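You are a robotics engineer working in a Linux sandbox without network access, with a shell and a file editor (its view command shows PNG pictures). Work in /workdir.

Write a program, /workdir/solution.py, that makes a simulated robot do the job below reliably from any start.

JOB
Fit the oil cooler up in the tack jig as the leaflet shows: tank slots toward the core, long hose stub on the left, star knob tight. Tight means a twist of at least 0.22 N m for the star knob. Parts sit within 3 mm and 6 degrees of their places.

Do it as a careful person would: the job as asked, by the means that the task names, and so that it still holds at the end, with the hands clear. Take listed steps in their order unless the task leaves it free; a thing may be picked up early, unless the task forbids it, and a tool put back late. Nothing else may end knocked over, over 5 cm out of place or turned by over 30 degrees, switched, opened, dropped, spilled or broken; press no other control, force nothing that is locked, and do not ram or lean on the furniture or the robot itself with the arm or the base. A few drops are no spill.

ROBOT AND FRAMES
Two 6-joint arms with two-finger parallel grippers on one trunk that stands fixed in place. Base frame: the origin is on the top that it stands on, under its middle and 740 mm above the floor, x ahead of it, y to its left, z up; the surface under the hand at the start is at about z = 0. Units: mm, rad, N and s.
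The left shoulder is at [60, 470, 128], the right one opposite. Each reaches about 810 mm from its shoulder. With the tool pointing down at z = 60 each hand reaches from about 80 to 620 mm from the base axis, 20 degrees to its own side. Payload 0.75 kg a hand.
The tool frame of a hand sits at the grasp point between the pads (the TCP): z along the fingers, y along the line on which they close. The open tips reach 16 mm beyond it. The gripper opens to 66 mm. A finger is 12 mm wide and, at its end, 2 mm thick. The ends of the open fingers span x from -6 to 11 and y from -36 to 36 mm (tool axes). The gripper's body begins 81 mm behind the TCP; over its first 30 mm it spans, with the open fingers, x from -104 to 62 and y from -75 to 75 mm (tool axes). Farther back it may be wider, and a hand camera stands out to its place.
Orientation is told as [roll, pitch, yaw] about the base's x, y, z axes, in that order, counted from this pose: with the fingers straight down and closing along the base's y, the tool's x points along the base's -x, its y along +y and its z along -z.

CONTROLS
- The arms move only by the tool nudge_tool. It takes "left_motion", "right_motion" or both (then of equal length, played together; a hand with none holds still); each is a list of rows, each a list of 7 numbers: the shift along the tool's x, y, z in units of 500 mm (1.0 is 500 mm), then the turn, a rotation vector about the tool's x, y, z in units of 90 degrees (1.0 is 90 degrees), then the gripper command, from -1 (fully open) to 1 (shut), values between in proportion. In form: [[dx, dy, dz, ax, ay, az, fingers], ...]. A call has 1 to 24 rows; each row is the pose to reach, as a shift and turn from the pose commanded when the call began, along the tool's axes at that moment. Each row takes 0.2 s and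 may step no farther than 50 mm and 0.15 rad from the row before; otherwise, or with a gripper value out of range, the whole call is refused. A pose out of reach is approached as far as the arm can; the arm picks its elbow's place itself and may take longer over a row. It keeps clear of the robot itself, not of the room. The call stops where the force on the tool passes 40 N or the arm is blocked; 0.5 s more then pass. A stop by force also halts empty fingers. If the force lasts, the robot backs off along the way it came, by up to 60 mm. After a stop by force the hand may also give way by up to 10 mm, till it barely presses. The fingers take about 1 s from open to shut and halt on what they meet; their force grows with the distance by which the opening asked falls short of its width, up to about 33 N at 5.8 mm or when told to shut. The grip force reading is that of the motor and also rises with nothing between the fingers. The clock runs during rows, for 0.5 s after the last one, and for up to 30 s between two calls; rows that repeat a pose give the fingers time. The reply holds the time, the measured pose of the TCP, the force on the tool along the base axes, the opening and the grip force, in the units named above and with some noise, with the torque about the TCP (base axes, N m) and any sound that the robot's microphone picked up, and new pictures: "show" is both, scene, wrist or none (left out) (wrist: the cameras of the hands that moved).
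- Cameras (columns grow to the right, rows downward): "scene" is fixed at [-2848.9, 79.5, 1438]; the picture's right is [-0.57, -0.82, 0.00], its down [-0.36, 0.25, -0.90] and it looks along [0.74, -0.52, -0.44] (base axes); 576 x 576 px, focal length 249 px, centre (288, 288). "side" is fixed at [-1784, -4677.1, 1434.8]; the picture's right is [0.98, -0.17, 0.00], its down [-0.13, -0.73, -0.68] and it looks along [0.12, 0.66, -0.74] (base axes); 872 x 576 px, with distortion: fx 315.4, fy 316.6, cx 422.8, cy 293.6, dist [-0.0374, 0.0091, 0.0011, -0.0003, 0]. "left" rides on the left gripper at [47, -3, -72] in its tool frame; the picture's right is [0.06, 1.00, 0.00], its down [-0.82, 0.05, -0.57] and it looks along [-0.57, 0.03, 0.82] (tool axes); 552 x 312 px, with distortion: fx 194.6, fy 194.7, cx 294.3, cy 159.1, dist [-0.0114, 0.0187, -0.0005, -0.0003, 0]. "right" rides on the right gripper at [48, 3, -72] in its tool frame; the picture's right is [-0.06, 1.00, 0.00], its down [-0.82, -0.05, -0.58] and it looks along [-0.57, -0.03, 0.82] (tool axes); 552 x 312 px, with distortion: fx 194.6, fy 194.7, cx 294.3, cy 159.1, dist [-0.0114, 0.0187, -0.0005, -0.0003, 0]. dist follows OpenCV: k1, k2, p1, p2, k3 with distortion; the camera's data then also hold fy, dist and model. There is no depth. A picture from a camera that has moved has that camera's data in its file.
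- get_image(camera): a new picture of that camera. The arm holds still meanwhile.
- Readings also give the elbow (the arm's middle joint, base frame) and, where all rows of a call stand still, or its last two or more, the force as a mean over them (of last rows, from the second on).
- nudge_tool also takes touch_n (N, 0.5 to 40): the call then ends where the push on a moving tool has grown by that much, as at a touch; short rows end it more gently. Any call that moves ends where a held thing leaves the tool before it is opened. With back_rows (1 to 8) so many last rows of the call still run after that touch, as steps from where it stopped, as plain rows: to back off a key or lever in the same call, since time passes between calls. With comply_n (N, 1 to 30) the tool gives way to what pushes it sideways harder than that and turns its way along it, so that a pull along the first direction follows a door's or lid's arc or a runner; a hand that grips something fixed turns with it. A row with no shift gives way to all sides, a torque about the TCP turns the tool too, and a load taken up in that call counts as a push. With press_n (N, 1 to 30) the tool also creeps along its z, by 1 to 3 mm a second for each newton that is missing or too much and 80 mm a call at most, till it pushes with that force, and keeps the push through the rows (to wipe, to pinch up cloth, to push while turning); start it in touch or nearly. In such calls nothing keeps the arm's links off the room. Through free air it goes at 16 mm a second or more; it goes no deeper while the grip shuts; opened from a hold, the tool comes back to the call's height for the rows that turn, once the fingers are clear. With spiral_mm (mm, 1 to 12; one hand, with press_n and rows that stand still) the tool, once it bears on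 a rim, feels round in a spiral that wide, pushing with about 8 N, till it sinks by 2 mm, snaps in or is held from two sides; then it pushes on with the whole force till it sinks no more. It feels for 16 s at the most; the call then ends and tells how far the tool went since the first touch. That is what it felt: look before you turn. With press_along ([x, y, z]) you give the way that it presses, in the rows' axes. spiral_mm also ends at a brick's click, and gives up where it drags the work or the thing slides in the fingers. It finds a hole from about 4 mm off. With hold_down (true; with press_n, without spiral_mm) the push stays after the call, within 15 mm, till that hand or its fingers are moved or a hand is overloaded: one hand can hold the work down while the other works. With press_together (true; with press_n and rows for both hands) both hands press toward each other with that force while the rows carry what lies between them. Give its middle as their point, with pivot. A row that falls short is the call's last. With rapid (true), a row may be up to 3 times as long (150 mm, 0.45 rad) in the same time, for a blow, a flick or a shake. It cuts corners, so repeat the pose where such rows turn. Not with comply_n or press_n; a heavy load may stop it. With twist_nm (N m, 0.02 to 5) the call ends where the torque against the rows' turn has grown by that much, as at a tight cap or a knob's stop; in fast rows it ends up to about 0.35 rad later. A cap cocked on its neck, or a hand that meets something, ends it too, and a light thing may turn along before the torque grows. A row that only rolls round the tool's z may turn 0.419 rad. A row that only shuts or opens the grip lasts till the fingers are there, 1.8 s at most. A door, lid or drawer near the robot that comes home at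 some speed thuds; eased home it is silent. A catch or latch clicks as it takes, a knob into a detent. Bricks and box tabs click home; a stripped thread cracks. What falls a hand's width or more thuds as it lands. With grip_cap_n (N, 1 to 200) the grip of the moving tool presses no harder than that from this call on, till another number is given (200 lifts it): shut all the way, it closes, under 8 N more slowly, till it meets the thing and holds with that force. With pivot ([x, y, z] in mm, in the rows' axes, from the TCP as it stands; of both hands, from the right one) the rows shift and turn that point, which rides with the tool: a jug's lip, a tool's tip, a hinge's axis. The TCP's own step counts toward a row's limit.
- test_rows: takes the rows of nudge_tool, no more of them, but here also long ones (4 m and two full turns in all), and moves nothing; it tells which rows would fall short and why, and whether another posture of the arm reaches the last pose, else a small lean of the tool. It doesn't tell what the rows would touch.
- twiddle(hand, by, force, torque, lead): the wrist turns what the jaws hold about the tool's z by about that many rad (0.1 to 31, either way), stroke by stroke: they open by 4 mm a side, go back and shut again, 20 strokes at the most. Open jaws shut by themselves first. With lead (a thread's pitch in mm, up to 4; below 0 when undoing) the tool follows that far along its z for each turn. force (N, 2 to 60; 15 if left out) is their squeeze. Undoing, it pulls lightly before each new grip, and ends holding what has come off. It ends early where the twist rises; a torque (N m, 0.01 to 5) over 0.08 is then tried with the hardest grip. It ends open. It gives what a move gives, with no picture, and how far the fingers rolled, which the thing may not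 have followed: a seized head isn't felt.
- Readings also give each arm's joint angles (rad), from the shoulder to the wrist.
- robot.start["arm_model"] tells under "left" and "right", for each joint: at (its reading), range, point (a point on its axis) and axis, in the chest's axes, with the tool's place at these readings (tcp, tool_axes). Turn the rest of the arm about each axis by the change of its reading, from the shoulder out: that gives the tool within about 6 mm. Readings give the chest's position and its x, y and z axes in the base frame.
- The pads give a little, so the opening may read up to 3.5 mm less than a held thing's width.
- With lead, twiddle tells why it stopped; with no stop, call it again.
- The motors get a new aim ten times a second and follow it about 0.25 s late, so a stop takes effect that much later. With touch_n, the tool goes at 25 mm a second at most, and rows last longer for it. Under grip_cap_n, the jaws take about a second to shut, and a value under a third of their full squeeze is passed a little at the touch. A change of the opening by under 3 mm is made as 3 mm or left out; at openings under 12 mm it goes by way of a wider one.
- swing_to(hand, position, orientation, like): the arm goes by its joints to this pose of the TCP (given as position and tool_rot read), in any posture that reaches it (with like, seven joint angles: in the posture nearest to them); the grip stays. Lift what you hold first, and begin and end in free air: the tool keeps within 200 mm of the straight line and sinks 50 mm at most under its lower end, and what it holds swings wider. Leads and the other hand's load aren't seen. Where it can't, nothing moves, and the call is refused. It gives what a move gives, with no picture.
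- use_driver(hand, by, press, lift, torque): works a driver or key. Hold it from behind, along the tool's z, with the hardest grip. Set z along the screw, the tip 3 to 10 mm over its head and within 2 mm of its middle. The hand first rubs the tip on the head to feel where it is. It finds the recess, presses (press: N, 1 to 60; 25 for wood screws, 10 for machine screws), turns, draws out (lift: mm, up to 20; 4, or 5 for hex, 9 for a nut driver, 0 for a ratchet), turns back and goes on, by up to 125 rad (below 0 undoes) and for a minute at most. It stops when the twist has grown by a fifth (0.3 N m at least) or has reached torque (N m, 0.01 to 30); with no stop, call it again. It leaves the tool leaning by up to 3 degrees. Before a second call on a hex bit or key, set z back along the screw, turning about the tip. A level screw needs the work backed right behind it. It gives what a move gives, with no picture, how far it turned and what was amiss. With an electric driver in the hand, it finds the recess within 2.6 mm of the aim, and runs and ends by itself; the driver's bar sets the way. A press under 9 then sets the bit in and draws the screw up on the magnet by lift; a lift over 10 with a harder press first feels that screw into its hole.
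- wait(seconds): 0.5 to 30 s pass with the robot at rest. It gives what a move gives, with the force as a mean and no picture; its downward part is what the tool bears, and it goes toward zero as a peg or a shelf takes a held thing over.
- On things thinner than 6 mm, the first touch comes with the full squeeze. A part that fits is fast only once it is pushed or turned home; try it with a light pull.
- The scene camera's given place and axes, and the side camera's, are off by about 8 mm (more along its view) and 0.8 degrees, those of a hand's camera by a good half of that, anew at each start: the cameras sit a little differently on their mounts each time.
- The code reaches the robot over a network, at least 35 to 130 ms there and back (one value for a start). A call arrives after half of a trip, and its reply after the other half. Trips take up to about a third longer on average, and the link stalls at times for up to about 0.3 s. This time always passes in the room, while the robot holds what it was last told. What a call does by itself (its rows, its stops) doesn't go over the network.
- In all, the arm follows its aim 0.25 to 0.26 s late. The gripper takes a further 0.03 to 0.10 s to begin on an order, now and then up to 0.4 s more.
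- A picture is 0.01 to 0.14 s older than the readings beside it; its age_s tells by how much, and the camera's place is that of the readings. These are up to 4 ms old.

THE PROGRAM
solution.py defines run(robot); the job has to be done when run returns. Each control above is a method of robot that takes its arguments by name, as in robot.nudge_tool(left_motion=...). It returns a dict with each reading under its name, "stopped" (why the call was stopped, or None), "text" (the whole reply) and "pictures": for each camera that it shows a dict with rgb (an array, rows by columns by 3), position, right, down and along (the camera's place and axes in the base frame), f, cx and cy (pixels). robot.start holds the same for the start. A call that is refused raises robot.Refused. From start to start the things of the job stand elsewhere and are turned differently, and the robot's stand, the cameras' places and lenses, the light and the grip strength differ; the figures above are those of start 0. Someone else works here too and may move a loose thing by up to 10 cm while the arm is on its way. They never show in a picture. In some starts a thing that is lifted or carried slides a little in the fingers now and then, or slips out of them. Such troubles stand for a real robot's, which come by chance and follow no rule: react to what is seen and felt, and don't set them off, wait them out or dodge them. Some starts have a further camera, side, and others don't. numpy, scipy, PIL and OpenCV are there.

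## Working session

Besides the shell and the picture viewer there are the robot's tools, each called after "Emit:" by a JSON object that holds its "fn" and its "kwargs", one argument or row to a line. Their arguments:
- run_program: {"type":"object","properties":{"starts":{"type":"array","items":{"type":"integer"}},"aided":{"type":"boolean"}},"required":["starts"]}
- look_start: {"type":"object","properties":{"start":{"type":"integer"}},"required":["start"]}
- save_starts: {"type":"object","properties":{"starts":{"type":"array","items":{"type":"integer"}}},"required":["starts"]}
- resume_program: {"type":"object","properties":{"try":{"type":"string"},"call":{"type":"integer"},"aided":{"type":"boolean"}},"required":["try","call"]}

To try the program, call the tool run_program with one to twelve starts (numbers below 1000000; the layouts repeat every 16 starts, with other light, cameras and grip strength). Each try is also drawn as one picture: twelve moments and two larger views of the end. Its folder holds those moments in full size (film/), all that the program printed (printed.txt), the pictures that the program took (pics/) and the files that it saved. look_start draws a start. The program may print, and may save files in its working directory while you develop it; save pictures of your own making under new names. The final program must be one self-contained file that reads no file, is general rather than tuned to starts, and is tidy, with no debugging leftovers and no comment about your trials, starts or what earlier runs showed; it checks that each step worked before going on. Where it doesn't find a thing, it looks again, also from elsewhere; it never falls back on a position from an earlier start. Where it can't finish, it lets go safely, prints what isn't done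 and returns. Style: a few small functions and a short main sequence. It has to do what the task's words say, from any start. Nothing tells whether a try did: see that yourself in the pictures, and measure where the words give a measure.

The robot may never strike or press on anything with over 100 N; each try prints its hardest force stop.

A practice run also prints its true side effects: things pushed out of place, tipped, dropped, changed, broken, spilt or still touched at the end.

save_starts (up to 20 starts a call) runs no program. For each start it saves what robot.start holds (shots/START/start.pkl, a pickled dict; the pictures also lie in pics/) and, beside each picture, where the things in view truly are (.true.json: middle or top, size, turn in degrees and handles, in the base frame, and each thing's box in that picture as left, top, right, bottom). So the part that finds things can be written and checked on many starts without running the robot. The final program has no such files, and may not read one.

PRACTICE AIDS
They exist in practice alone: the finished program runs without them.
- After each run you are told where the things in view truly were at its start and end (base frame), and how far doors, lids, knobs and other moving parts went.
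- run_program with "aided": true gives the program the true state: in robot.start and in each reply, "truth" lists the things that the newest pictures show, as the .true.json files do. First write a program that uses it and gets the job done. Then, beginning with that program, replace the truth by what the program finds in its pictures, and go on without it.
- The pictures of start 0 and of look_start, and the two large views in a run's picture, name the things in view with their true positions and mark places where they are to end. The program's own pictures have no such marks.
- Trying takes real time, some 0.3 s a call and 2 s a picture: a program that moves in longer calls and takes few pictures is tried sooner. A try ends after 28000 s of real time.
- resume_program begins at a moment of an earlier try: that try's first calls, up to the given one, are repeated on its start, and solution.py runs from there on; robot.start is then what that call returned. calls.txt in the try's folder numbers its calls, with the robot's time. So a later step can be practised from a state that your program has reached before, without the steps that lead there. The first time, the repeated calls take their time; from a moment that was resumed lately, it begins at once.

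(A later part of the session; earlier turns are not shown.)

```bash
cd /workdir && cat src/e_plan.py
```

```text
# ---------------------------------------------------------------- choosing the hand and the grip

# spin: a turn that leaves the part alike.  grip: the tool's pose on the part.  goal: where the part is set down.
Plan = namedtuple("Plan", "cost arm part spin grip goal")
PLAY = 14.0         # by how much the fingers open wider than the part
RELAY = 40          # the cost of setting a part down and taking it again
TILTS = 0, -15, 15, -28, 28, -40, 40, -52, 52       # degrees


def grip_pose(kind, side=0.0, tilt=0.0, along=0.0):
    """The tool's pose in the part's frame.  With no side turn, the camera is toward the part's x."""
    return (shift(kind.grip[0] + along, 0, kind.grip[1] + abs(tilt) / 15) @ turn(2, np.pi + side)
            @ turn(1, np.radians(tilt)) @ DOWN @ shift(-PAD, 0, -TIP))


def lift_for(kind):
    """How far above its grip the hand has its fingertips well clear of the part."""
    return kind.levels[-1] - kind.grip[1] + 20


def strain(arm, T):
    """How awkward a pose is for the arm: stretched, wound up, tilted or tried before.  It cannot cross the trunk."""
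    q = arm.solve(T)
    if not arm.reaches(T) or (arm.sign * q[0] < -1.43 and norm(T[:2, 3] - arm.shoulder[:2]) > 420):
        return np.inf
    again = sum(norm(T[:3, 3] - P[:3, 3]) < 15 and norm(T[:3, :3] - P[:3, :3]) < 0.2 for P in arm.tried)
    return 30 * max(1.1 - q[2], 0) + abs(q[5]) + np.degrees(np.arccos(min(-T[2, 2], 1))) / 2 + 10 * again ** 2


def cramp(arm, T, rise, opening, obstacles):
    """How cramped the hand is while it comes down to T."""
    poses, points = [shift(z=z) @ T for z in np.linspace(0, rise, 3)], hand_points(opening)
    if not all(map(arm.reaches, poses)) or apply(T, points)[:, 2].min() < -1:
        return np.inf
    gap = min(obstacles.gap(apply(P, points)) for P in poses)
    return 30 / gap if gap > 2 else np.inf


def pick_cost(arm, kind, T, obstacles):
    return strain(arm, T) + cramp(arm, T, lift_for(kind), kind.width + PLAY + 3, obstacles)


def cheapest_first(options):
    return sorted((option for option in options if option[0] < np.inf), key=lambda option: option[0])


def seat_grips(bench, kind, seat):
    """The hands and grips with which a part of this kind can be set on the seat, each with its cost."""
    tilts, places = (0,) if kind is KNOB else (0, -12, 12), (24, -24) if kind is CORE else (0,)
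    grips, obstacles = [grip_pose(kind, 0, *choice) for choice in product(tilts, places)], bench.things()

    def cost(arm, T):
        return 2 * (strain(arm, T) + cramp(arm, T, kind.depth + 20, kind.width + 6, obstacles))

    return cheapest_first((cost(arm, seat @ grip), arm, grip) for arm, grip in product(bench.arms, grips))


def direct_plans(part, seat, grips, obstacles):
    for (cost, arm, grip), k in product(grips, range(part.kind.turns)):
        spin = turn(2, 2 * np.pi * k / part.kind.turns)
        cost += pick_cost(arm, part.kind, part.pose @ spin @ grip, obstacles) + apart(part.pose, seat) / 30
        yield Plan(cost, arm, part, spin, grip, seat)


def free_spot(bench, kind, hands, near, obstacles, rest=np.eye(4)):
    """The handiest pose beside the jig in which each of the arms, with its grip, can hold a part; or None."""
    spots = [bench.jig @ shift(x, y) @ turn(2, k * np.pi / 4) @ rest
             for x, y, k in product((-130, -95, 140, 175, 210), np.arange(-240, 241, 40), range(8))]
    costs = [sum(strain(arm, T @ grip) for arm, grip in hands) + apart(T, near) / 30 for T in spots]
    for _, T in cheapest_first(zip(costs, spots)):
        if obstacles.gap(apply(T, kind.shape.edges[:, :3])) > 25 and all(
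                cramp(arm, T @ grip, 120, kind.width + PLAY, obstacles) < 2 for arm, grip in hands):
            return T
    return None


def relay_plans(bench, part, seat, seat_grip):
    """The way to set the part down on a free spot from which it can be taken straight to the seat."""
    kind, obstacles = part.kind, bench.things(part)
    sides = max(kind.turns, 2 if kind in (CORE, STRAP, *FALLEN) else 4)
    grips = [grip_pose(kind, 2 * np.pi * k / sides, tilt) for k in range(sides) for tilt in TILTS]
    picks = [(pick_cost(arm, kind, part.pose @ grip, obstacles), arm, grip) for arm, grip in product(bench.arms, grips)]
    for cost, arm, grip in cheapest_first(picks):
        T = free_spot(bench, kind, [(arm, grip), seat_grip[1:]], seat, obstacles)
        if T is not None:
            return [Plan(cost + seat_grip[0] + RELAY, arm, part, np.eye(4), grip, T)]
    return []


def righting_plans(bench, part):
    """The moves that turn a fallen part toward upright.  If no hand can do that where it lies, it is moved first."""
    kind, obstacles, rest, plans = part.kind, bench.things(part), turn(1, -part.kind.righting), []
    rest = shift(z=-apply(rest, kind.shape.edges[:, :3])[:, 2].min()) @ rest
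    for arm, grip in product(bench.arms, (grip_pose(kind, np.pi, 44), grip_pose(kind, 0, -46))):
        goal = free_spot(bench, kind, [(arm, grip)], part.pose, obstacles, rest)
        plans += [] if goal is None else direct_plans(part, goal, [(0, arm, grip)], obstacles)
    for plan in sorted(plans, key=lambda plan: (plan.cost, norm(plan.arm.shoulder - part.pose[:3, 3]))):
        moves = [] if plan.cost < np.inf else relay_plans(bench, part, part.pose, (0, plan.arm, plan.grip))
        if moves or plan.cost < np.inf:
            return moves + [plan]
    return []


def choose(bench, parts, seat):
    """The cheapest way to bring one of these parts to the seat, or else to a spot on the way; or None."""
    grips = seat_grips(bench, parts[0].kind, seat)
    parts = [part for part in parts if part.on_jig] or parts
    plans = cheapest_first(plan for part in parts for plan in direct_plans(part, seat, grips, bench.things(part)))
    if grips and all(plan.cost > grips[0][0] + RELAY for plan in plans):
        plans += [plan for part in parts for plan in relay_plans(bench, part, seat, grips[0])]
    return min(plans, key=lambda plan: plan.cost, default=None)
```

```bash
cd /workdir && cat src/f_actions.py src/g_main.py
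```

```text
# ---------------------------------------------------------------- taking and setting down

HOVER = 5.0


def find(view, kind, expected, spread, others):
    """A part's fit near the expected pose.  A round part keeps the turn that it had."""
    fit = locate([view], kind.shape, expected, spread, others)
    return fit._replace(pose=fit.pose @ turn(2, -offset(expected, fit.pose)[5] * (kind.turns > 6)))


def park(bench, arm):
    home = outlook(arm, *SURVEY[-1])
    if arm.elbow < 0.3:
        arm.swing(arm.solve(home) + arm.trim)       # an arm that is stretched out straight may bend the wrong way
    if apart(arm.tool, home) > 40 or arm.above(home) < -40:
        arm.go([*arm.route(home, bench.things()), arm.solve(home) + arm.trim])


def travel(bench, arm, T):
    park(bench, bench.arms[arm is bench.arms[0]])
    arm.settle(T, arm.route(T, bench.things()))
    note('  route',arm.last_route) #D


def spot(bench, view, part):
    """Checks that a part lies where it was seen, and corrects its pose."""
    spread = 4, 4, 2, 0.008, 0.008, 0.008 + 5 / norm(part.kind.shape.corners[0, :2])
    fit = find(view, part.kind, part.pose, spread, bench.things(part))
    note('spot',part.kind.name,view.arm.side,'q',fit.quality,round(fit.seen),'moved',dg(offset(part.pose,fit.pose)),'at',fit.pose[:3,3],true_pose(fit.pose)) #D
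    shown(view,(part.kind.shape,fit.pose,bench.things(part))) #D
    if fit.quality < 0.24 or apart(fit.pose, part.pose) > 10:
        raise Trouble("the %s is not where it was seen" % part.kind.name)
    part.pose = fit.pose


def stripes(view, T, x, bottom):
    """How strongly a tank's wall at x shows the slots' stripes, from this height up."""
    y, z = np.meshgrid(np.arange(-9, 10, 3.0), np.arange(bottom, 62, 1.5))
    profile = np.log(view.sample(view.pixels(apply(T, np.dstack([np.full_like(y, x), y, z])))).mean((1, 2)) + 10)
    profile -= np.polyval(np.polyfit(z[:, 0], profile, 2), z[:, 0])
    return abs(np.mean(np.exp(2j * np.pi * z[:, 0] / 12) * profile))


def read_slots(bench, tank):
    """Looks at a tank's near wall and into it at its far wall, and turns its model so that the slots are at -x."""
    options, obstacles = [], bench.things()
    for arm, spin in product(bench.arms, (np.eye(4), turn(2, np.pi))):
        wanted = level(tank.pose) @ spin @ shift(55, 0, 130) @ turn(2, np.pi) @ DOWN
        T = arm.raised(wanted, 130)
        options.append((strain(arm, T) + cramp(arm, T, 10, FULL_OPENING, obstacles) + apart(T, wanted), arm, spin, T))
    if not cheapest_first(options):
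        raise Trouble("no hand can look at the tank")
    _, arm, spin, T = cheapest_first(options)[0]
    tank.pose, arm.grip = tank.pose @ spin, FULL_OPENING
    travel(bench, arm, T)
    view = arm.look()
    spot(bench, view, tank)
    near, far = stripes(view, tank.pose, 18.3, 14), stripes(view, tank.pose, -15.3, 38)
    tank.pose, tank.sure = tank.pose @ turn(2, np.pi * (near > far)), True
    note('SLOTS',near,far,'yaw',np.degrees(heading(tank.pose)),true_pose(tank.pose)) #D


def look_closely(bench, place, height):
    """Pictures of a place on the table from three sides, as low as there is room above this height."""
    arm, views, obstacles = min(bench.arms, key=lambda arm: norm(arm.shoulder - place[:3, 3])), [], bench.things()
    x, y, _ = place[:3, 3] - arm.shoulder
    for yaw in np.arctan2(y, x) + np.array([-1.9, 0, 1.9]):
        for z in height + np.array([55, 95, 135]):
            T, arm.grip = arm.raised(place @ turn(2, yaw) @ shift(-30) @ DOWN, z), FULL_OPENING
            if strain(arm, T) < np.inf and cramp(arm, T, 10, FULL_OPENING, obstacles) < 3:
                travel(bench, arm, T)
                views.append(arm.look())
                break
    return views


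def recheck(bench, views, doubtful):
    """Looks closely at the doubtful parts and at whatever else is new on the table, since a part may have fallen."""
    kinds, guesses = bench.unfound(*doubtful), [(0, part.kind, part.pose) for part in doubtful]
    places = patches(bench.bare & (cover(views, bench.things(*doubtful)) > 0.7))
    note('strays',*[T[:2,3] for T in places]) #D
    places += [shift(*part.pose[:2, 3]) for part in doubtful if all(apart(part.pose, T) > 20 for T in places)]
    for place in sorted(places, key=lambda T: apart(T, bench.last_taken))[:3 * len(kinds)]:
        close = look_closely(bench, place, max(30, *(kind.levels[-1] for kind in kinds)))
        note('  place',place[:2,3],len(close),true_pose(place)) #D
        guesses += [guess for kind in kinds if close for guess in close_guesses(close, kind, place)]
    bench.loose = [part for part in bench.loose if part not in doubtful]
    bench.adopt(guesses)


def close_on(bench, arm, part, grip):
    """Looks at the part from above, comes down round it and closes the fingers on it."""
    kind, lift = part.kind, lift_for(part.kind)
    arm.grip, arm.tried = kind.width + PLAY, arm.tried + [part.pose @ grip]
    travel(bench, arm, shift(z=lift) @ part.pose @ grip)
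    for _ in range(3):
        spot(bench, arm.look(), part)
        above = shift(z=lift) @ part.pose @ grip
        note('  err',dg(offset(above,arm.tool)),'trim',(arm.trim*1000).round()) #D
        if norm(offset(above, arm.tool)[:3]) < 2.5:
            break
        arm.settle(above)
    goal = part.pose @ grip
    arm.sink(above, lift, 4)
    if 1.5 < arm.above(goal) < 11:
        arm.sink(goal, arm.above(goal), 4)
    note('  down err',dg(offset(goal,arm.tool))) #D
    if arm.above(goal) > 4:
        raise Trouble("the fingers do not get down beside the " + kind.name)
    arm.set_grip(0)
    note('  width',arm.opening,kind.width,dg(offset(goal,arm.tool))) #D
    if not arm.holds(kind) or arm.above(goal) > 5:
        raise Trouble("the fingers did not close round the " + kind.name)


def take(bench, plan):
    arm, part = plan.arm, plan.part
    part.pose = part.pose @ plan.spin
    close_on(bench, arm, part, plan.grip)
    bench.loose.remove(part)
    bench.last_taken = part.pose
    part.pose, part.grip, arm.load = inv(arm.tool) @ part.pose, plan.grip, part


def check_load(arm):
    """Takes a picture and finds in it how the part sits in the hand, where it can slide along the fingers' faces."""
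    view, load = arm.look(), arm.load
    shape = load.kind.shape.at(inv(load.grip))
    expected = arm.tool @ motion(offset(inv(load.pose), load.grip) * (1, 0, 1, 0, 1, 0))
    fit, slid = refine([view], shape, expected, expected, IN_HAND), locate([view], shape, expected, SLID)
    note('  held q',fit.quality,slid.quality,round(fit.seen),dg(offset(expected,(slid if slid.quality>fit.quality+.04 else fit).pose)),'w',arm.opening) #D
    load.pose = inv(arm.tool) @ (slid if slid.quality > fit.quality + 0.04 else fit).pose @ inv(load.grip)
    return view


def observe(bench, arm):
    """The held part's true pose, from a picture of it and of the jig."""
    view = check_load(arm)
    scene = sight(view, bench.work(), CAMERA, arm.cargo)
    NOTES[-1]+=' scene q %.2f %d %s'%(scene.quality,scene.seen,dg(offset(arm.tool,scene.pose@inv(arm.mount)))) #D
    shown(view,(arm.load.kind.shape,arm.tool@arm.load.pose),(bench.work(),view.camera@inv(scene.pose),arm.load.shape.at(arm.tool))) #D
    est(bench,arm.load.kind,scene.pose@inv(arm.mount)@arm.load.pose) #D
    if scene.quality < 0.28:
        raise Trouble("the jig is not where it was seen")
    return scene.pose @ inv(arm.mount) @ arm.load.pose


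def let_go(arm, kind):
    arm.load = None
    arm.set_grip(kind.width + 9)
    arm.rise(10, 20, *[lift_for(kind) + 5] * 3)


def put_down(bench, arm, T):
    part, above = arm.load, shift(z=12) @ T
    arm.tried.append(T @ inv(part.pose))
    travel(bench, arm, shift(z=12) @ above @ inv(part.pose))
    check_load(arm)
    arm.settle(above @ inv(part.pose))
    arm.sink(above @ inv(part.pose), 15, 3.2)
    part.pose = shift(*(arm.tool @ part.pose - T)[:2, 3]) @ T
    bench.loose.append(part)
    let_go(arm, part.kind)


def shove(bench, part):
    """Pushes a low part with the shut fingertips, from one of its sides, toward where there is more room."""
    kind, obstacles, options = part.kind, bench.things(part), []
    away = max(circle(0, 0, 0, 30), key=lambda step: obstacles.gap(part.shape.edges[:, :3] + step))
    for arm, side, flip, tilt in product(bench.arms, range(4), (-1, 1), TILTS[:5]):
        start = (kind.shape.corners[-1, side % 2] + 12) * (part.pose @ turn(2, side * np.pi / 2))[:3, 0]
        T = part.pose @ grip_pose(kind, (side + flip) * np.pi / 2, tilt)
        path = [shift(*step) @ T for step in np.linspace(start, away, 12)]
        if start @ away < 8 * norm(start):
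            options.append((sum(strain(arm, P) + cramp(arm, P, 40, 0, obstacles) for P in path[::3]), arm, path))
    for _, arm, path in cheapest_first(options)[:1]:
        arm.grip, above = 0, shift(z=40) @ path[0]
        note('DRAG',arm.side,away,path[0][:3,3],path[0][:3,2]) #D
        travel(bench, arm, above)
        arm.look()
        arm.settle(above)
        arm.look()
        arm.sink(above, 41, 4)
        note('  down err',dg(offset(path[0],arm.tool))) #D
        arm.go([arm.solve(P) + arm.trim for P in path])
        arm.rise(10, 40)


def stand_up(bench, part):
    """Turns a fallen part toward upright.  A tank's foot is the end that lies nearer to where it was taken before."""
    if part.kind.name == TANK.name and (inv(part.pose) @ bench.last_taken)[0, 3] > 0:
        part.pose = part.pose @ turn(2, np.pi)
    plans = righting_plans(bench, part)
    if not plans:
        shove(bench, part)
    for plan in plans:
        note('PLAN stand',part.kind.name,round(np.degrees(part.kind.righting)),plan.arm.side,plan.cost,'tilt %.0f'%np.degrees(np.arcsin(-plan.grip[2,0])),plan.goal[:3,3]) #D
        take(bench, plan)
        put_down(bench, plan.arm, plan.goal)


def align(bench, arm, target):
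    """Moves the held part to the target, looking after each move.  Returns the hand's pose for that."""
    for moves in range(6):
        seen = observe(bench, arm)
        error, T = offset(target, seen), arm.tool @ arm.load.pose @ inv(seen) @ target @ inv(arm.load.pose)
        if moves: note('align',arm.load.kind.name,dg(error),'trim',(arm.trim*1000).round()) #D
        if moves == 5 or (norm(error[:2]) < 0.9 and abs(error[2]) < 2.5 and norm(error[3:]) < 0.025):
            return T
        arm.settle(T)


def misfit(kind, seat, T):
    """How far a part at T is out of its seat: beside it, or above it with the highest corner of its foot."""
    return max(apart(seat, T), apply(inv(seat) @ T, kind.shape.corners * (1, 1, 0))[:, 2].max())


def inspect(bench, arm, part):
    """Corrects the pose of a part in the jig that lies under the hand.  Returns whether it is seen there."""
    view = arm.look()
    view.camera = sight(view, bench.work(part), CAMERA, part.shape + arm.cargo).pose
    fit = find(view, part.kind, part.pose, IN_SEAT, bench.work(part) + arm.cargo)
    shown(view,(part.kind.shape,fit.pose,bench.work(part)+arm.cargo),(bench.work(part),np.eye(4),part.kind.shape.at(fit.pose)+arm.cargo)) #D
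    if arm.load: note('  below',part.kind.name,fit.quality,round(fit.seen),dg(offset(part.pose,fit.pose))) #D
    part.pose = fit.pose
    part.q = fit.quality #D
    return fit.quality > 0.16


def insert(bench, arm):
    """Sets the held part into the next seat and returns its pose there."""
    kind = arm.load.kind
    height, miss = kind.depth + HOVER, np.zeros(2)
    for _ in range(3):
        travel(bench, arm, bench.seat() @ shift(16 * (kind is TANK), 0, height + 15) @ inv(arm.load.pose))
        if kind in STACKED:
            inspect(bench, arm, bench.fitted[-2])
        seat = bench.seat()
        arm.sink(align(bench, arm, seat @ shift(*-miss, height)), height + 3.5, 2.6)
        seen = observe(bench, arm)
        note('SEATED',kind.name,dg(offset(seat,seen)),misfit(kind,seat,seen),true_pose(seen)) #D
        if misfit(kind, seat, seen) > 2.2 and kind not in STACKED:
            arm.feel_in()
            seen = observe(bench, arm)
            note('FELT',kind.name,dg(offset(seat,seen)),misfit(kind,seat,seen),true_pose(seen)) #D
        if misfit(kind, seat, seen) < 3:
            return seen
        miss = (miss + 0.6 * offset(seat, seen)[:2]).clip(-1, 1)
        arm.rise(*np.linspace(0, height + 10, 6))
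    raise Trouble("the %s does not go into its seat" % kind.name)


# ---------------------------------------------------------------- the star knob

TIGHT = 0.45                    # as the wrist reads it, with its own friction


def stroke(arm, course):
    """Rolls the hand along the course, and on in small steps once the twist rises.  Returns whether it is tight."""
    if arm.play([course(2.6)], 1.6, twist_nm=0.15):
        for _ in range(20):
            arm.play([course(inverse(arm.shoulder, arm.aim)[5] + 0.04)] * 2)
            note('   tighten',arm.joints[5],arm.twist) #D
            if arm.twist > TIGHT or arm.joints[5] > 2.9:
                break
    return arm.twist > TIGHT


def screw_down(arm, knob, grip):
    """Turns the knob, which the fingers hold on the stud, stroke by stroke till it is tight."""
    start, turned = knob.pose, -arm.joints[5]

    def course(roll):
        drop = min(PITCH * (turned + roll) / (2 * np.pi) + 1.5, THREAD)
        return np.r_[(arm.solve(shift(z=-drop) @ start @ grip) + arm.trim)[:5], roll]

    for _ in range(12):
        tight, roll = stroke(arm, course), arm.joints[5]
        angle = turned + roll
        knob.pose = shift(z=-min(PITCH * angle / (2 * np.pi), THREAD)) @ start @ turn(2, -angle)
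        note('turned',angle,'twist',arm.twist,'w',arm.opening,arm.tool[:3,3],true_pose(arm.tool)) #D
        if not arm.holds(KNOB):
            raise Trouble("the fingers have slipped off the star knob")
        if tight:
            return
        arm.set_grip(KNOB.width + PLAY + 4)
        back = np.pi / 3 * ((roll + 2.7) // (np.pi / 3))
        turned += back
        arm.play([course(roll - back)], 2.5)
        arm.set_grip(0)
    raise Trouble("the star knob does not get tight")


# ---------------------------------------------------------------- the job

ATTEMPTS = 16


def clear_hands(bench):
    """Sets down what a hand still holds and lifts the open hands away."""
    for arm in bench.arms:
        if arm.load:
            T = free_spot(bench, arm.load.kind, [(arm, inv(arm.load.pose))], arm.tool, bench.things())
            if T is None:
                raise Trouble("there is no room for the " + arm.load.kind.name)
            put_down(bench, arm, T)
        if arm.grip == 0:
            arm.set_grip(arm.opening + 9)
        park(bench, arm)


def look_round(bench, variation):
    """Finds the jig and the loose parts.  After a trouble, it doubts the next part and any that has moved."""
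    views = [view for arm in bench.arms for view in bench.survey(arm, variation)]
    if bench.jig is None:
        bench.get_bearings(views)
        bench.find_parts(views)
        bench.bare = cover(views, bench.things()) < 0.6
    else:
        trusted = [part for part in bench.loose if part.on_jig or part.kind not in bench.missing[:1]]
        bench.follow_jig(views)
        bench.find_parts(views)
        recheck(bench, views, [part for part in bench.loose if not any(map(part.matches, trusted))])


def ready_parts(bench, kind):
    """The loose parts of this kind.  They have to stand upright, and a tank's slots have to be seen first."""
    parts = [part for part in bench.loose if part.kind.name == kind.name]
    if not parts:
        raise Trouble("the %s is not found" % kind.name)
    for part in parts:
        if part.kind is not kind:
            stand_up(bench, part)
            raise Trouble("the %s had fallen over" % kind.name)
    for tank in [part for part in parts if not part.sure]:
        read_slots(bench, tank)
    return parts


def fetch(bench, kind):
    """Takes a part of this kind, by way of a free spot if need be.  Returns the arm that holds it."""
    seat, parts = bench.seat(), ready_parts(bench, kind)
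    for _ in range(3):
        plan = choose(bench, parts, seat)
        if not plan:
            if parts[0].pose[2, 3] + kind.levels[-1] < 30:
                shove(bench, parts[0])
            raise Trouble("there was no room to take the " + kind.name)
        note('PLAN',kind.name,plan.arm.side,plan.cost,'tilt %.0f'%np.degrees(np.arcsin(-plan.grip[2,0])),plan.goal[:3,3]) #D
        take(bench, plan)
        if plan.goal is seat:
            return plan.arm
        put_down(bench, plan.arm, plan.goal)
    raise Trouble("no hand can bring the %s to the jig" % kind.name)


def fit_part(bench, kind):
    """Fits a part of this kind in the next seat and checks that it stays there."""
    arm = fetch(bench, kind)
    part = arm.load
    part.pose = insert(bench, arm)
    let_go(arm, kind)
    seat = bench.seat() #D
    seen = inspect(bench, arm, part)
    note('FINAL',kind.name,'q',part.q,dg(offset(seat,part.pose)),misfit(kind,seat,part.pose),true_pose(part.pose)) #D
    if not seen or misfit(kind, bench.seat(), part.pose) > 3.5:
        bench.loose += [part] * seen
        raise Trouble("the %s has not stayed in its seat" % kind.name)
    bench.fitted.append(part)


def tighten(bench):
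    """Screws the star knob down and checks that it bears on the strap."""
    knob, grip = bench.fitted[-1], grip_pose(KNOB)
    arm = min(bench.arms, key=lambda arm: norm(arm.shoulder - knob.pose[:3, 3]))
    alike = [shift(z=knob.pose[2, 3]) @ level(knob.pose) @ turn(2, k * np.pi / 3) for k in range(6)]
    knob.pose = min(alike, key=lambda T: abs(arm.solve(T @ grip)[5] + 2.2))
    close_on(bench, arm, knob, grip)
    screw_down(arm, knob, grip)
    let_go(arm, KNOB)
    seen = inspect(bench, arm, knob)
    note('FINAL','tight q',knob.q,dg(offset(bench.seat(-1)@shift(z=-THREAD),knob.pose)),true_pose(knob.pose)) #D
    if not seen or knob.pose[2, 3] > bench.seat(-1)[2, 3] - THREAD / 2:
        raise Trouble("the star knob is not down on the strap")


def run(robot):
    bench, tight = Bench(robot), False
    for attempt in range(ATTEMPTS + 1):
        try:
            clear_hands(bench)
            if tight or attempt == ATTEMPTS:
                break
            look_round(bench, attempt)
            for kind in bench.missing:
                fit_part(bench, kind)
            tighten(bench)
            tight = True
        except (Trouble, robot.Refused) as trouble:
            print("Trouble: %s." % trouble)
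            note('TROUBLE',trouble) #D
    undone = ["fitting a " + kind.name for kind in bench.missing] + ["tightening the star knob"]
    print("The oil cooler is fitted up and the star knob is tight." if tight else "Not done: %s." % ", ".join(undone))
```

```bash
cd /workdir && cat src/b_vision.py && cat devtail.py x_job.py x_all.py && cat sub.py
```

```text
# ---------------------------------------------------------------- fitting models to pictures

Fit = namedtuple("Fit", "pose quality seen information")


class View:
    """A picture of a hand's camera, with the arm's joint readings and the part that the fingers leave free."""

    def __init__(self, arm, picture):
        self.arm, self.joints, self.opening = arm, arm.joints, arm.opening
        self.image = picture["rgb"] * np.float32(100 / max(np.median(picture["rgb"][:120]), 40))
        self.focal = np.array([picture["f"], picture["fy"]])
        self.centre = np.array([picture["cx"], picture["cy"]]) - 0.5
        self.distortion = picture["dist"]
        self.update()

    def update(self):
        """Takes the camera's pose and the fingers' place in the picture from the arm's calibration."""
        self.camera = self.arm.true(self.joints) @ self.arm.mount
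        self.free = np.ones(self.image.shape[:2], np.uint8)
        outline = np.array([(-1.1, -0.2, 13.7), (8.8, -0.2, 13.7), (8.8, 1.7, 13.7), (18.5, 23, -35), (22, 22, -43)])
        for side in (1, -1):
            corners = np.vstack([(-23, 6, -46), outline]) + (0, self.opening / 2, 0)
            uv = self.project(apply(inv(self.arm.mount), corners * (1, side, 1)))
            uv = np.vstack([uv, uv[-1] + (side * 500, 0), (uv[-1, 0] + side * 500, 999), uv[0] + 5 * (uv[0] - uv[1])])
            cv2.fillPoly(self.free, [uv.round().astype(np.int32)], 0)
        self.free = cv2.erode(self.free, np.ones((7, 7), np.uint8))

    def project(self, points):
        """Pixels of points that are given in the camera's frame."""
        x, y = (points[..., k] / np.maximum(points[..., 2], 1) for k in (0, 1))
        k1, k2, p1, p2 = self.distortion[:4]
        r = np.minimum(x * x + y * y, 6)
        scale = 1 + k1 * r + k2 * r * r + 2 * p1 * y + 2 * p2 * x
        return np.stack([x * scale + p2 * r, y * scale + p1 * r], -1) * self.focal + self.centre

    def pixels(self, points):
        return self.project(apply(inv(self.camera), points))

    def sample(self, uv, image=None):
        uv = uv.astype(np.float32)
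        return cv2.remap(self.image if image is None else image, uv[..., 0], uv[..., 1],
                         cv2.INTER_CUBIC if image is None else cv2.INTER_NEAREST)

    def cells(self, uv):
        """The rows and columns nearest to these pixels."""
        return tuple(uv[..., k].clip(0, self.free.shape[1 - k] - 1).round().astype(int) for k in (1, 0))

    def shows(self, uv, before_fingers=False):
        inside = ((uv > 4) & (uv < np.subtract(self.free.shape[::-1], 5))).all(-1)
        return inside & ((self.free[self.cells(uv)] > 0) | before_fingers)

    @cached_property
    def edge_maps(self):
        """For eight directions, how clearly each pixel lies near an edge with that normal."""
        strength, angle = edge_field(cv2.GaussianBlur(self.image, (0, 0), 0.7))
        energies = (strength * np.maximum(2 * np.cos(angle - k * np.pi / 4) - 1, 0) for k in range(8))
        return np.array([cv2.GaussianBlur(e / (e + 36), (0, 0), 1.4) for e in energies])

    def visible(self, shape, T, others):
        """The shape's visible edge points, with their pixels, their normals in the picture and their weights."""
        to_camera, eye = inv(self.camera) @ T, (inv(T) @ self.camera)[:3, 3]
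        edges, sight = shape.edges, shape.edges[:, :3] - eye
        edges = edges[abs((edges[:, 6:9] * sight).sum(1)) < 0.195 * norm(sight, axis=1)]
        inside = apply(to_camera, edges[:, :3])
        between = abs(apply(self.arm.mount, inside)[:, 1]) < self.opening / 2 + 1.5
        edges = edges[self.shows(self.project(inside), between) & (inside[:, 2] > 15)]
        edges = edges[~shape.hides(eye, edges[:, :3]) & ~others.hides(self.camera[:3, 3], apply(T, edges[:, :3]))]
        uv = self.project(apply(to_camera, edges[:, :3]))
        along = self.project(apply(to_camera, edges[:, :3] + edges[:, 3:6])) - uv
        length = norm(along, axis=1) + 1e-9
        return edges[:, :3], uv, along[:, ::-1] * (1, -1) / length[:, None], edges[:, 9] * np.minimum(length, 1)

    def match(self, shape, T, others, reach):
        """For each visible point: how its pixel follows the pose, how far off the edge is, and two weights."""
        points, uv, normal, weight = self.visible(shape, T, others)
        if not len(points):
            return np.zeros((0, 9))
        steps = np.arange(-reach - 1, reach + 1.1, 0.5)
        across = uv[:, None] + steps[:, None] * normal[:, None]
        profile = sum(self.sample(across + k * normal[:, None, ::-1] * (1, -1)) for k in (-1, 0, 1)) / 3
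        slope, steps = norm(profile[:, 2:] - profile[:, :-2], axis=2), steps[2:-2]
        a, b, c = slope[:, :-2], slope[:, 1:-1], slope[:, 2:]
        peaks = b * (b >= a) * (b > c)
        best = np.arange(len(b)), (peaks * np.exp(-(steps / reach) ** 2)).argmax(1)
        error = steps[best[1]] + 0.25 * (a - c)[best] / np.minimum((a - 2 * b + c)[best], -1e-6)
        to_camera = inv(self.camera) @ T
        inside = apply(to_camera, points)
        pull = normal * self.focal / inside[:, 2:]
        pull = np.c_[pull, -(pull * inside[:, :2]).sum(1) / inside[:, 2]] @ to_camera[:3, :3]
        clear = peaks[best] ** 2 / (peaks[best] ** 2 + 100)
        return np.c_[pull, np.cross(points, pull), error * (clear > 0), weight * clear, weight]

    def score(self, shape, T, others, changes):
        """How well the shape's edges meet the picture's after each of the changes of its pose."""
        points, _, normal, weight = self.visible(shape, T, others)
        every = slice(None, None, len(points) // 250 + 1)
        direction = (np.arctan2(normal[every, 1], normal[every, 0]) * 8 / np.pi).round().astype(int) % 8
        moved = (inv(self.camera) @ T @ changes).astype(np.float32)
        inside = points[every].astype(np.float32) @ moved[:, :3, :3].transpose(0, 2, 1) + moved[:, None, :3, 3]
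        return self.edge_maps[(direction, *self.cells(self.project(inside)))] @ weight[every]


def edge_field(image):
    """The energy of the colour gradient and twice its direction."""
    gx, gy = cv2.Sobel(image, -1, 1, 0) / 8, cv2.Sobel(image, -1, 0, 1) / 8
    return cv2.cartToPolar((gx * gx - gy * gy).sum(2), 2 * (gx * gy).sum(2))


def refine(views, shape, T, expected, spread, others=Shape(), reaches=(4, 3, 2, 2)):
    """Moves the shape from T onto the edges; spread tells how far it may be from the expected pose."""
    prior = np.diag(np.array(spread, float) ** -2)
    for reach in reaches:
        rows = np.vstack([view.match(shape, T, others, reach) for view in views])
        slopes, error, step = rows[:, :6], rows[:, 6], np.zeros(6)
        for _ in range(4):
            weight = rows[:, 7] / (1 + ((error - slopes @ step) / (0.3 * reach)) ** 2) ** 2
            information = slopes.T @ (slopes * weight[:, None])
            step = solve(information + prior, slopes.T @ (weight * error) - prior @ offset(expected, T))
        T = T @ motion(step)
    return Fit(T, weight.sum() / (rows[:, 8].sum() + 3), rows[:, 8].sum(), information)


def merit(fit):
    return fit.quality ** 2 * fit.seen


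def locate(views, shape, expected, spread, others=Shape()):
    """The best fit of the shape, searched for coarsely and then finely within the spread round the expected pose."""
    def score(changes):
        return sum(view.score(shape, expected, others, motions(changes.reshape(-1, 6))) for view in views)

    draws = np.random.default_rng(0).normal(size=(3000, 6)) * spread
    fine = draws[np.argsort(-score(draws))[:20], None] + 0.15 * draws[:100]
    scores = score(fine).reshape(20, 100)
    best = fine[range(20), scores.argmax(1)][np.argsort(-scores.max(1))[:3]]
    fits = [refine(views, shape, T, expected, spread, others) for T in (expected, *expected @ motions(best))]
    return max(fits, key=merit)


def sight(view, shape, spread, others=Shape()):
    """The camera's true pose, from a shape whose place in the base frame is known."""
    fit = locate([view], shape.at(inv(view.camera)), view.camera, spread, others)
    return fit._replace(pose=view.camera @ inv(fit.pose) @ view.camera)


# ---------------------------------------------------------------- searching the table

CELL = 2.0
TABLE = np.stack(np.mgrid[-30:680:CELL, -500:600:CELL, 0:1], -1)[:, :, 0]


def from_above(view, z):
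    """The picture as laid on the level plane at height z, and how well it shows each cell."""
    points = (TABLE + (0, 0, z)).astype(np.float32)
    uv, rays = view.pixels(points), points - view.camera[:3, 3].astype(np.float32)
    steepness = -rays[..., 2] / norm(rays, axis=2)
    return view.sample(uv), (view.shows(uv) * (steepness - 0.5).clip(0, 0.3)).astype(np.float32)


def edge_plan(views, z):
    """The edges on which the views agree at height z, as two maps: cosine and sine of twice their direction."""
    total, count = 0, 0.1
    for view in views:
        image, weight = from_above(view, z)
        energy, angle = edge_field(image)
        strength = weight * energy / (energy + 25)
        total, count = total + np.dstack([strength * np.cos(angle), strength * np.sin(angle)]), count + weight
    return cv2.GaussianBlur(total / count[..., None], (0, 0), 0.7)


def cover(views, known):
    """For each cell that no known thing takes up, how far the views agree that its colour is not the table's."""
    total, count = 0, 0.1
    for view in views:
        image, weight = from_above(view, 10)
        warmth = (image[..., 0] - image[..., 2]) / (image[..., 0] + image[..., 2] + 10)
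        usual = np.median(warmth[weight > 0])
        total, count = total + weight * (3 * abs(warmth - usual) / max(usual, 0.1) - 0.6).clip(0, 1), count + weight
    covered = total / count
    covered[covered > 0.5] *= ~known.covers(TABLE[covered > 0.5] + (0, 0, 8), 6)
    return covered


def patches(cells):
    """The places of the patches that these cells form, leaving out the tiny ones."""
    _, _, sizes, middles = cv2.connectedComponentsWithStats(cells.astype(np.uint8))
    return [shift(*TABLE[round(i), round(j)]) for (j, i), size in zip(middles[1:], sizes[1:, -1]) if size > 40]


def candidates(plans, shape, yaws, count):
    """The poses on the table, with their scores, at which the shape's level edges fit the edge plans best."""
    level = abs(shape.edges[:, 5]) < 0.1
    layers = [Shape(shape.edges[level & (abs(shape.edges[:, 2] - z) < 1.2)]) for z in plans]
    half, scores = int(norm(shape.edges[:, :2], axis=1).max() / CELL) + 1, []
    for yaw in yaws:
        score = 0
        for layer, plan in zip(layers, plans.values()):
            edges, kernel = layer.at(turn(2, yaw)).edges, np.zeros((2 * half + 1, 2 * half + 1, 2), np.float32)
            angle, cells = 2 * np.arctan2(-edges[:, 4], edges[:, 3]), (edges[:, :2] / CELL + half).round().astype(int)
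            np.add.at(kernel, tuple(cells.T), np.c_[np.cos(angle), np.sin(angle)] * edges[:, 9:])
            score += sum(cv2.filter2D(plan[..., k], -1, kernel[..., k]) for k in (0, 1))
        scores.append(score / np.float32(union(layers).edges[:, 9].sum()))
    best, which = np.max(scores, 0), np.argmax(scores, 0)
    peaks = np.argwhere(best == cv2.dilate(best, np.ones((15, 15))))
    peaks = peaks[np.argsort(-best[tuple(peaks.T)])[:count]]
    return [(best[i, j], shift(*TABLE[i, j]) @ turn(2, yaws[which[i, j]])) for i, j in peaks]
import pickle,time,traceback,os
np.set_printoptions(suppress=True,linewidth=200,precision=2)
LOG=[]
class Spy:
    def __init__(s,r): s.r=r;s.start=r.start;s.Refused=r.Refused;LOG.append(('start',{},s.slim(r.start)))
    def slim(s,o): return {k:({c:p for c,p in v.items() if c in('left','right')} if k=='pictures' and v else v) for k,v in o.items()}
    def __getattr__(s,n):
        f=getattr(s.r,n)
        def g(**k):
            o=f(**k);LOG.append((n,k,s.slim(o)))
            extra=[l for l in o['text'].split('\n') if l and not l.startswith(('t:','left_','right_','chest','left joints','right joints','head pan','truth'))]
            if (extra and n!='get_image') or o['stopped']: note('   [%d %s]'%(len(LOG)-1,n),o['stopped'],extra)
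            return o
        return g
def shown(view,*items):
    im=cv2.resize(view.image.clip(0,255).astype(np.uint8)[...,::-1],None,fx=2,fy=2,interpolation=cv2.INTER_CUBIC)
    for k,it in enumerate(items):
        _,uv,_,_=view.visible(it[0],it[1],it[2] if len(it)>2 else Shape())
        for u in (uv+.5)*2-.5: cv2.circle(im,(int(u[0]*16),int(u[1]*16)),10,[(0,255,0),(255,0,255),(255,255,0),(0,255,255)][k%4],-1,cv2.LINE_8,4)
    cv2.imwrite('v%03d.jpg'%(len(LOG)-1),im)
_note=note
def note(*a): _note('#%d'%(len(LOG)-1),*a)
def true_pose(T):
    t=LOG[-1][2].get('truth') or []
    t=t['things'] if isinstance(t,dict) else t
    if not t: return ''
    t=min(t,key=lambda t:norm(np.array(t['centre'][:2])-T[:2,3]));return (t['name'],t['centre'],t['yaw'])
def dev(f):
    def run(robot):
        try: f(Spy(robot))
        except Exception: traceback.print_exc(file=__import__('sys').stdout)
        finally:
            pickle.dump(LOG,open('log.pkl','wb'));open('notes.txt','w').write('\n'.join(NOTES)+'\n')
            print('t',LOG[-1][2].get('t'),'calls',len(LOG),'cpu %.0f'%time.process_time())
    return run
def restore(robot,blob):
    import base64,zlib
    d=pickle.loads(zlib.decompress(base64.b64decode(blob)));b=Bench.__new__(Bench);b.arms=[]
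    for x in d['arms']:
        a=Arm.__new__(Arm);a.__dict__.update(x);a.robot=robot;b.arms.append(a)
    K={k.name:k for k in(FOOT,CORE,TANK,LID,STUB,BOSS,STRAP,KNOB)}
    def part(n,T,r,g): p=Part(K[n],T);p.sure=r;p.grip=g;return p
    for a in b.arms: a.load=a.load and part(*a.load)
    b.jig=d['jig'];b.leaflet=Shape(*d['leaflet']);b.loose=[part(*p) for p in d['loose']];b.fitted=[part(*p) for p in d['fitted']]
    b.last_taken=max(b.arms,key=lambda a:a.tool[2,3]<250).tried[-1]
    return b
def est(b,kind,T):
    t=LOG[-1][2].get('truth') or []
    if not t: return
    J=shift(248,50) if b.jig[0,3]>225 else shift(198,100);T=J@inv(b.jig)@T@shift(z=kind.levels[-1]/2)
    t=min(t,key=lambda t:norm(np.array(t['centre'])-T[:3,3]));NOTES[-1]+=' EST %s %s'%(kind.name.split()[-1],(T[:3,:3].T@(T[:3,3]-t['centre'])).round(1))
# practice: the whole job, with some parts dropped on purpose when their turn comes
def drop(b,part,rng,near):
    kind=part.kind;obstacles=b.things(part);sides=max(kind.turns,2)
    picks=cheapest_first((pick_cost(arm,kind,part.pose@g,obstacles),arm,g) for arm in b.arms for k in range(sides) for t in (-48,48,-40,40) for g in [grip_pose(kind,2*np.pi*k/sides,t)])
    for cost,arm,g in picks[:6]:
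        sign=np.sign(g[0,2]) or 1;ang=np.radians(rng.uniform(85,130));h=rng.uniform(40,60);mid=shift(z=kind.levels[-1]/2)
        places=[b.jig@shift(108,y) for y in (-130,-90,90,130)]+[b.jig@shift(x,y) for x in (0,50) for y in (-173,173)] if near else [part.pose@shift(dx,dy) for dx in(-30,0,30) for dy in (-30,0,30)]
        goals=[shift(z=h)@P@mid@turn(2,k*np.pi/4)@turn(1,sign*ang)@inv(mid) for k in range(8) for P in places]
        goals=cheapest_first((strain(arm,T@g)+3*cramp(arm,T@g,60,kind.width+PLAY,obstacles),T) for T in goals)
        if not goals: continue
        take(b,Plan(0,arm,part,np.eye(4),g,None));travel(b,arm,goals[0][1]@inv(part.pose));b.last_taken=goals[0][1]
        arm.load=None;arm.set_grip(66);arm.rise(20,50);arm.look();note('DROPPED',kind.name,near,[(t['centre'],t['tilt']) for t in LOG[-1][2]['truth'] if kind.name.split()[-1] in t['name']]);print(NOTES[-1])
        raise Trouble('dropped on purpose')
_fit_part=fit_part;STATE={}
def fit_part(b,kind):
    if not STATE:
        rng=STATE['rng']=np.random.default_rng(int(abs(b.loose[0].pose[0,3])*1000));STATE['steps']={int(rng.choice([5,6])):True,int(rng.choice([7,8])):bool(rng.integers(2)),10:bool(rng.integers(2))}
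    if len(b.fitted) in STATE['steps']:
        drop(b,next(p for p in b.loose if p.kind is kind),STATE['rng'],STATE['steps'].pop(len(b.fitted)))
    _fit_part(b,kind)
run=dev(run)
run=dev(run)
def sub(p,*pairs):
    s=open(p).read()
    for a,b in zip(pairs[::2],pairs[1::2]):
        assert s.count(a)==1,(p,a,s.count(a))
        s=s.replace(a,b)
    open(p,'w').write(s)
```

```bash
cd /workdir && ls runs | tail -20 && ls runs/038*start25* && sed -n 215,260p runs/038*start25*/calls.txt | cut -c1-260; cat runs/038*start25*/printed.txt | tail -30
```

```text
032_start111
033_start100
033_start103
033_start106
033_start108
034_start13
034_start4
035_start13
035_start4
036_start21
036_start24
036_start44
036_start46
037_start21
037_start44
038_start20
038_start25
038_start30
038_start35
039_start25
calls.txt
film
film.png
log.pkl
notes.txt
pics
printed.txt
solution.py
v041.jpg
v043.jpg
v050.jpg
v052.jpg
v054.jpg
v057.jpg
v061.jpg
v064.jpg
v079.jpg
v081.jpg
v087.jpg
v089.jpg
v091.jpg
v094.jpg
v098.jpg
v101.jpg
v103.jpg
v159.jpg
v161.jpg
v168.jpg
v170.jpg
v172.jpg
v176.jpg
v180.jpg
v182.jpg
v185.jpg
v189.jpg
v196.jpg
v198.jpg
v200.jpg
v202.jpg
v205.jpg
v209.jpg
v212.jpg
v218.jpg
v220.jpg
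v222.jpg
v225.jpg
v229.jpg
215 438.2 s nudge_tool
216 440.0 s nudge_tool
217 445.3 s nudge_tool
218 445.4 s get_image
219 449.6 s nudge_tool
220 449.7 s get_image
221 453.8 s nudge_tool
222 453.9 s get_image
223 457.3 s nudge_tool
224 459.1 s nudge_tool
225 459.2 s get_image
226 461.7 s nudge_tool
227 463.6 s nudge_tool
228 465.1 s nudge_tool
229 465.2 s get_image
230 472.6 s nudge_tool
231 473.7 s nudge_tool
232 474.6 s nudge_tool
233 475.5 s nudge_tool
234 476.3 s nudge_tool
235 477.2 s nudge_tool
236 478.1 s nudge_tool
237 478.9 s nudge_tool
238 479.8 s nudge_tool
239 480.7 s nudge_tool
240 481.5 s nudge_tool
241 482.4 s nudge_tool
242 483.3 s nudge_tool
243 484.1 s nudge_tool
244 485.0 s nudge_tool
245 485.9 s nudge_tool
246 486.7 s nudge_tool
Trouble: the core has left the hand.
Trouble: the right arm does not reach far enough.
Trouble: the right arm does not reach far enough.
Trouble: the right arm does not reach far enough.
Trouble: the right arm does not reach far enough.
Trouble: the right arm does not reach far enough.
Trouble: the right arm does not reach far enough.
Trouble: the right arm does not reach far enough.
Trouble: the right arm does not reach far enough.
Trouble: the right arm does not reach far enough.
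Trouble: the right arm does not reach far enough.
Trouble: the right arm does not reach far enough.
Trouble: the right arm does not reach far enough.
Trouble: the right arm does not reach far enough.
Trouble: the right arm does not reach far enough.
Trouble: the right arm does not reach far enough.
Trouble: the right arm does not reach far enough.
Not done: fitting a lid, fitting a lid, fitting a long hose stub, fitting a short boss, fitting a strap, fitting a star knob, tightening the star knob.
t 486.7 calls 247 cpu 196
```

```bash
cd /workdir && tail -42 runs/038_start25/notes.txt | cut -c1-330 | head -24; echo; cat runs/039_start25/printed.txt | cut -c1-400 | tail -40; ls x_*.py; cat x_body.py
```

```text
#216   width 39.10 40 [ 0.8  2.   0.1 -0.1  0.3  0. ]
#217   route (12, np.int64(170), False)
#218   held q 0.71 0.71 163 [-0.2  0.  -0.5  0.  -0.   0.1] w 39.10 scene q 0.68 597 [-2.1  0.4  0.1  0.3  0.2  0.1] EST tank [-0.2  0.2  0.2]
#220   held q 0.75 0.75 163 [-0.1  0.   0.1  0.   0.1  0.1] w 39.10 scene q 0.70 579 [-2.1  0.2 -0.3  0.3  0.2  0.1] EST tank [ 0.  -0.   0.2]
#220 align tank [ 1.1 -0.   1.2 -0.  -0.2  0.1] trim [ -0.   6. -17.   3.  13.  -0.]
#222   held q 0.74 0.74 163 [ 0.   0.  -0.  -0.   0.1  0.1] w 39.10 scene q 0.71 582 [-2.1  0.2 -0.1  0.3  0.2  0.1] EST tank [-0.2 -0.2  0.5]
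#222 align tank [-0.2  0.7  0.5 -0.  -0.1  0. ] trim [  1.   5. -13.   3.  11.   1.]
#225   held q 0.68 0.68 163 [-0.1  0.   0.1 -0.   0.4  0. ] w 39.10 scene q 0.69 514 [-1.9  0.  -0.5  0.3  0.1  0.1] EST tank [-0.5 -0.2  0.3]
#225 SEATED tank [-0.3 -0.3  0.3 -0.1 -0.3  0.2] 0.43 ('slotted tank', [198.0, 1.0, 54.0], -90.0)
#229 FINAL tank q 0.78 [ 0.2 -0.3 -0.3 -0.1 -0.2 -0. ] 0.32 ('slotted tank', [198.0, 1.0, 54.0], -90.0)
#231    [231 nudge_tool] None ["right hand out of reach, approached as far as the arm can: row 3 (row 3: the arm would meet the robot's body; short by 3.0 mm and 0.0 rad)"]
#231 TROUBLE the right arm does not reach far enough
#232    [232 nudge_tool] None ["right hand out of reach, approached as far as the arm can: row 1 (row 1: the arm would meet the robot's body; short by 25.0 mm and 0.0 rad)"]
#232 TROUBLE the right arm does not reach far enough
#233    [233 nudge_tool] None ["right hand out of reach, approached as far as the arm can: row 1 (row 1: the arm would meet the robot's body; short by 27.0 mm and 0.0 rad)"]
#233 TROUBLE the right arm does not reach far enough
#234    [234 nudge_tool] None ["right hand out of reach, approached as far as the arm can: row 1 (row 1: the arm would meet the robot's body; short by 27.0 mm and 0.0 rad)"]
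#234 TROUBLE the right arm does not reach far enough
#235    [235 nudge_tool] None ["right hand out of reach, approached as far as the arm can: row 1 (row 1: the arm would meet the robot's body; short by 28.0 mm and 0.0 rad)"]
#235 TROUBLE the right arm does not reach far enough
#236    [236 nudge_tool] None ["right hand out of reach, approached as far as the arm can: row 1 (row 1: the arm would meet the robot's body; short by 28.0 mm and 0.0 rad)"]
#236 TROUBLE the right arm does not reach far enough
#237    [237 nudge_tool] None ["right hand out of reach, approached as far as the arm can: row 1 (row 1: the arm would meet the robot's body; short by 28.0 mm and 0.0 rad)"]
#237 TROUBLE the right arm does not reach far enough

left hand would fall short: row 5, 6 (row 5: joint 6 at its end (1 is at the shoulder); short by 10.0 mm and 0.681 rad; another posture of the arm reaches the last pose)
every row is in reach
every row is in reach
right hand would fall short: row 5, 6 (row 5: joint 6 at its end (1 is at the shoulder); short by 5.0 mm and 0.349 rad; another posture of the arm reaches the last pose)
every row is in reach
every row is in reach
t 8.7 calls 5 cpu 10
x_a.py
x_all.py
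x_body.py
x_drop.py
x_fall.py
x_job.py
x_k.py
x_r.py
x_spiral.py
x_survey.py
x_sw.py
@dev
def run(robot):
    b=Bench(robot);clear_hands(b);rng=np.random.default_rng(1);out=[]
    for arm in b.arms: arm.go([arm.solve(outlook(arm,*SURVEY[-1]))+arm.trim]*3)
    while len(out)<700:
        arm=b.arms[len(out)%2];tilt=rng.choice([0,15,28,44,44,52,60]);az=rng.uniform(-np.pi,np.pi)
        T=shift(rng.uniform(20,220),arm.sign*rng.uniform(-60,420),rng.choice([20,40,60,120,200]))@turn(2,az)@turn(1,np.radians(tilt))@turn(2,np.pi*rng.integers(2))@DOWN
        if strain(arm,T)==np.inf or cramp(arm,T,10,50,ROBOT)==np.inf: continue
        q0=inverse(arm.shoulder,arm.aim);q1=arm.solve(shift(z=60)@T);P=[forward(arm.shoulder,q) for q in np.linspace(q0,q1,6)[1:]]+[T]
        rows=[[*offset(arm.aim,p)/np.repeat([500,np.pi/2],3),-1] for p in P]
        try: r=robot.r.test_rows(**{arm.side+'_motion':np.round(rows,6).tolist()})['text']
        except robot.Refused as e: r='REFUSED '+str(e)
        out.append((arm.side,T,r))
    pickle.dump(out,open('body.pkl','wb'));print(*[o[2][:300] for o in out[:6]],sep='\n')
```

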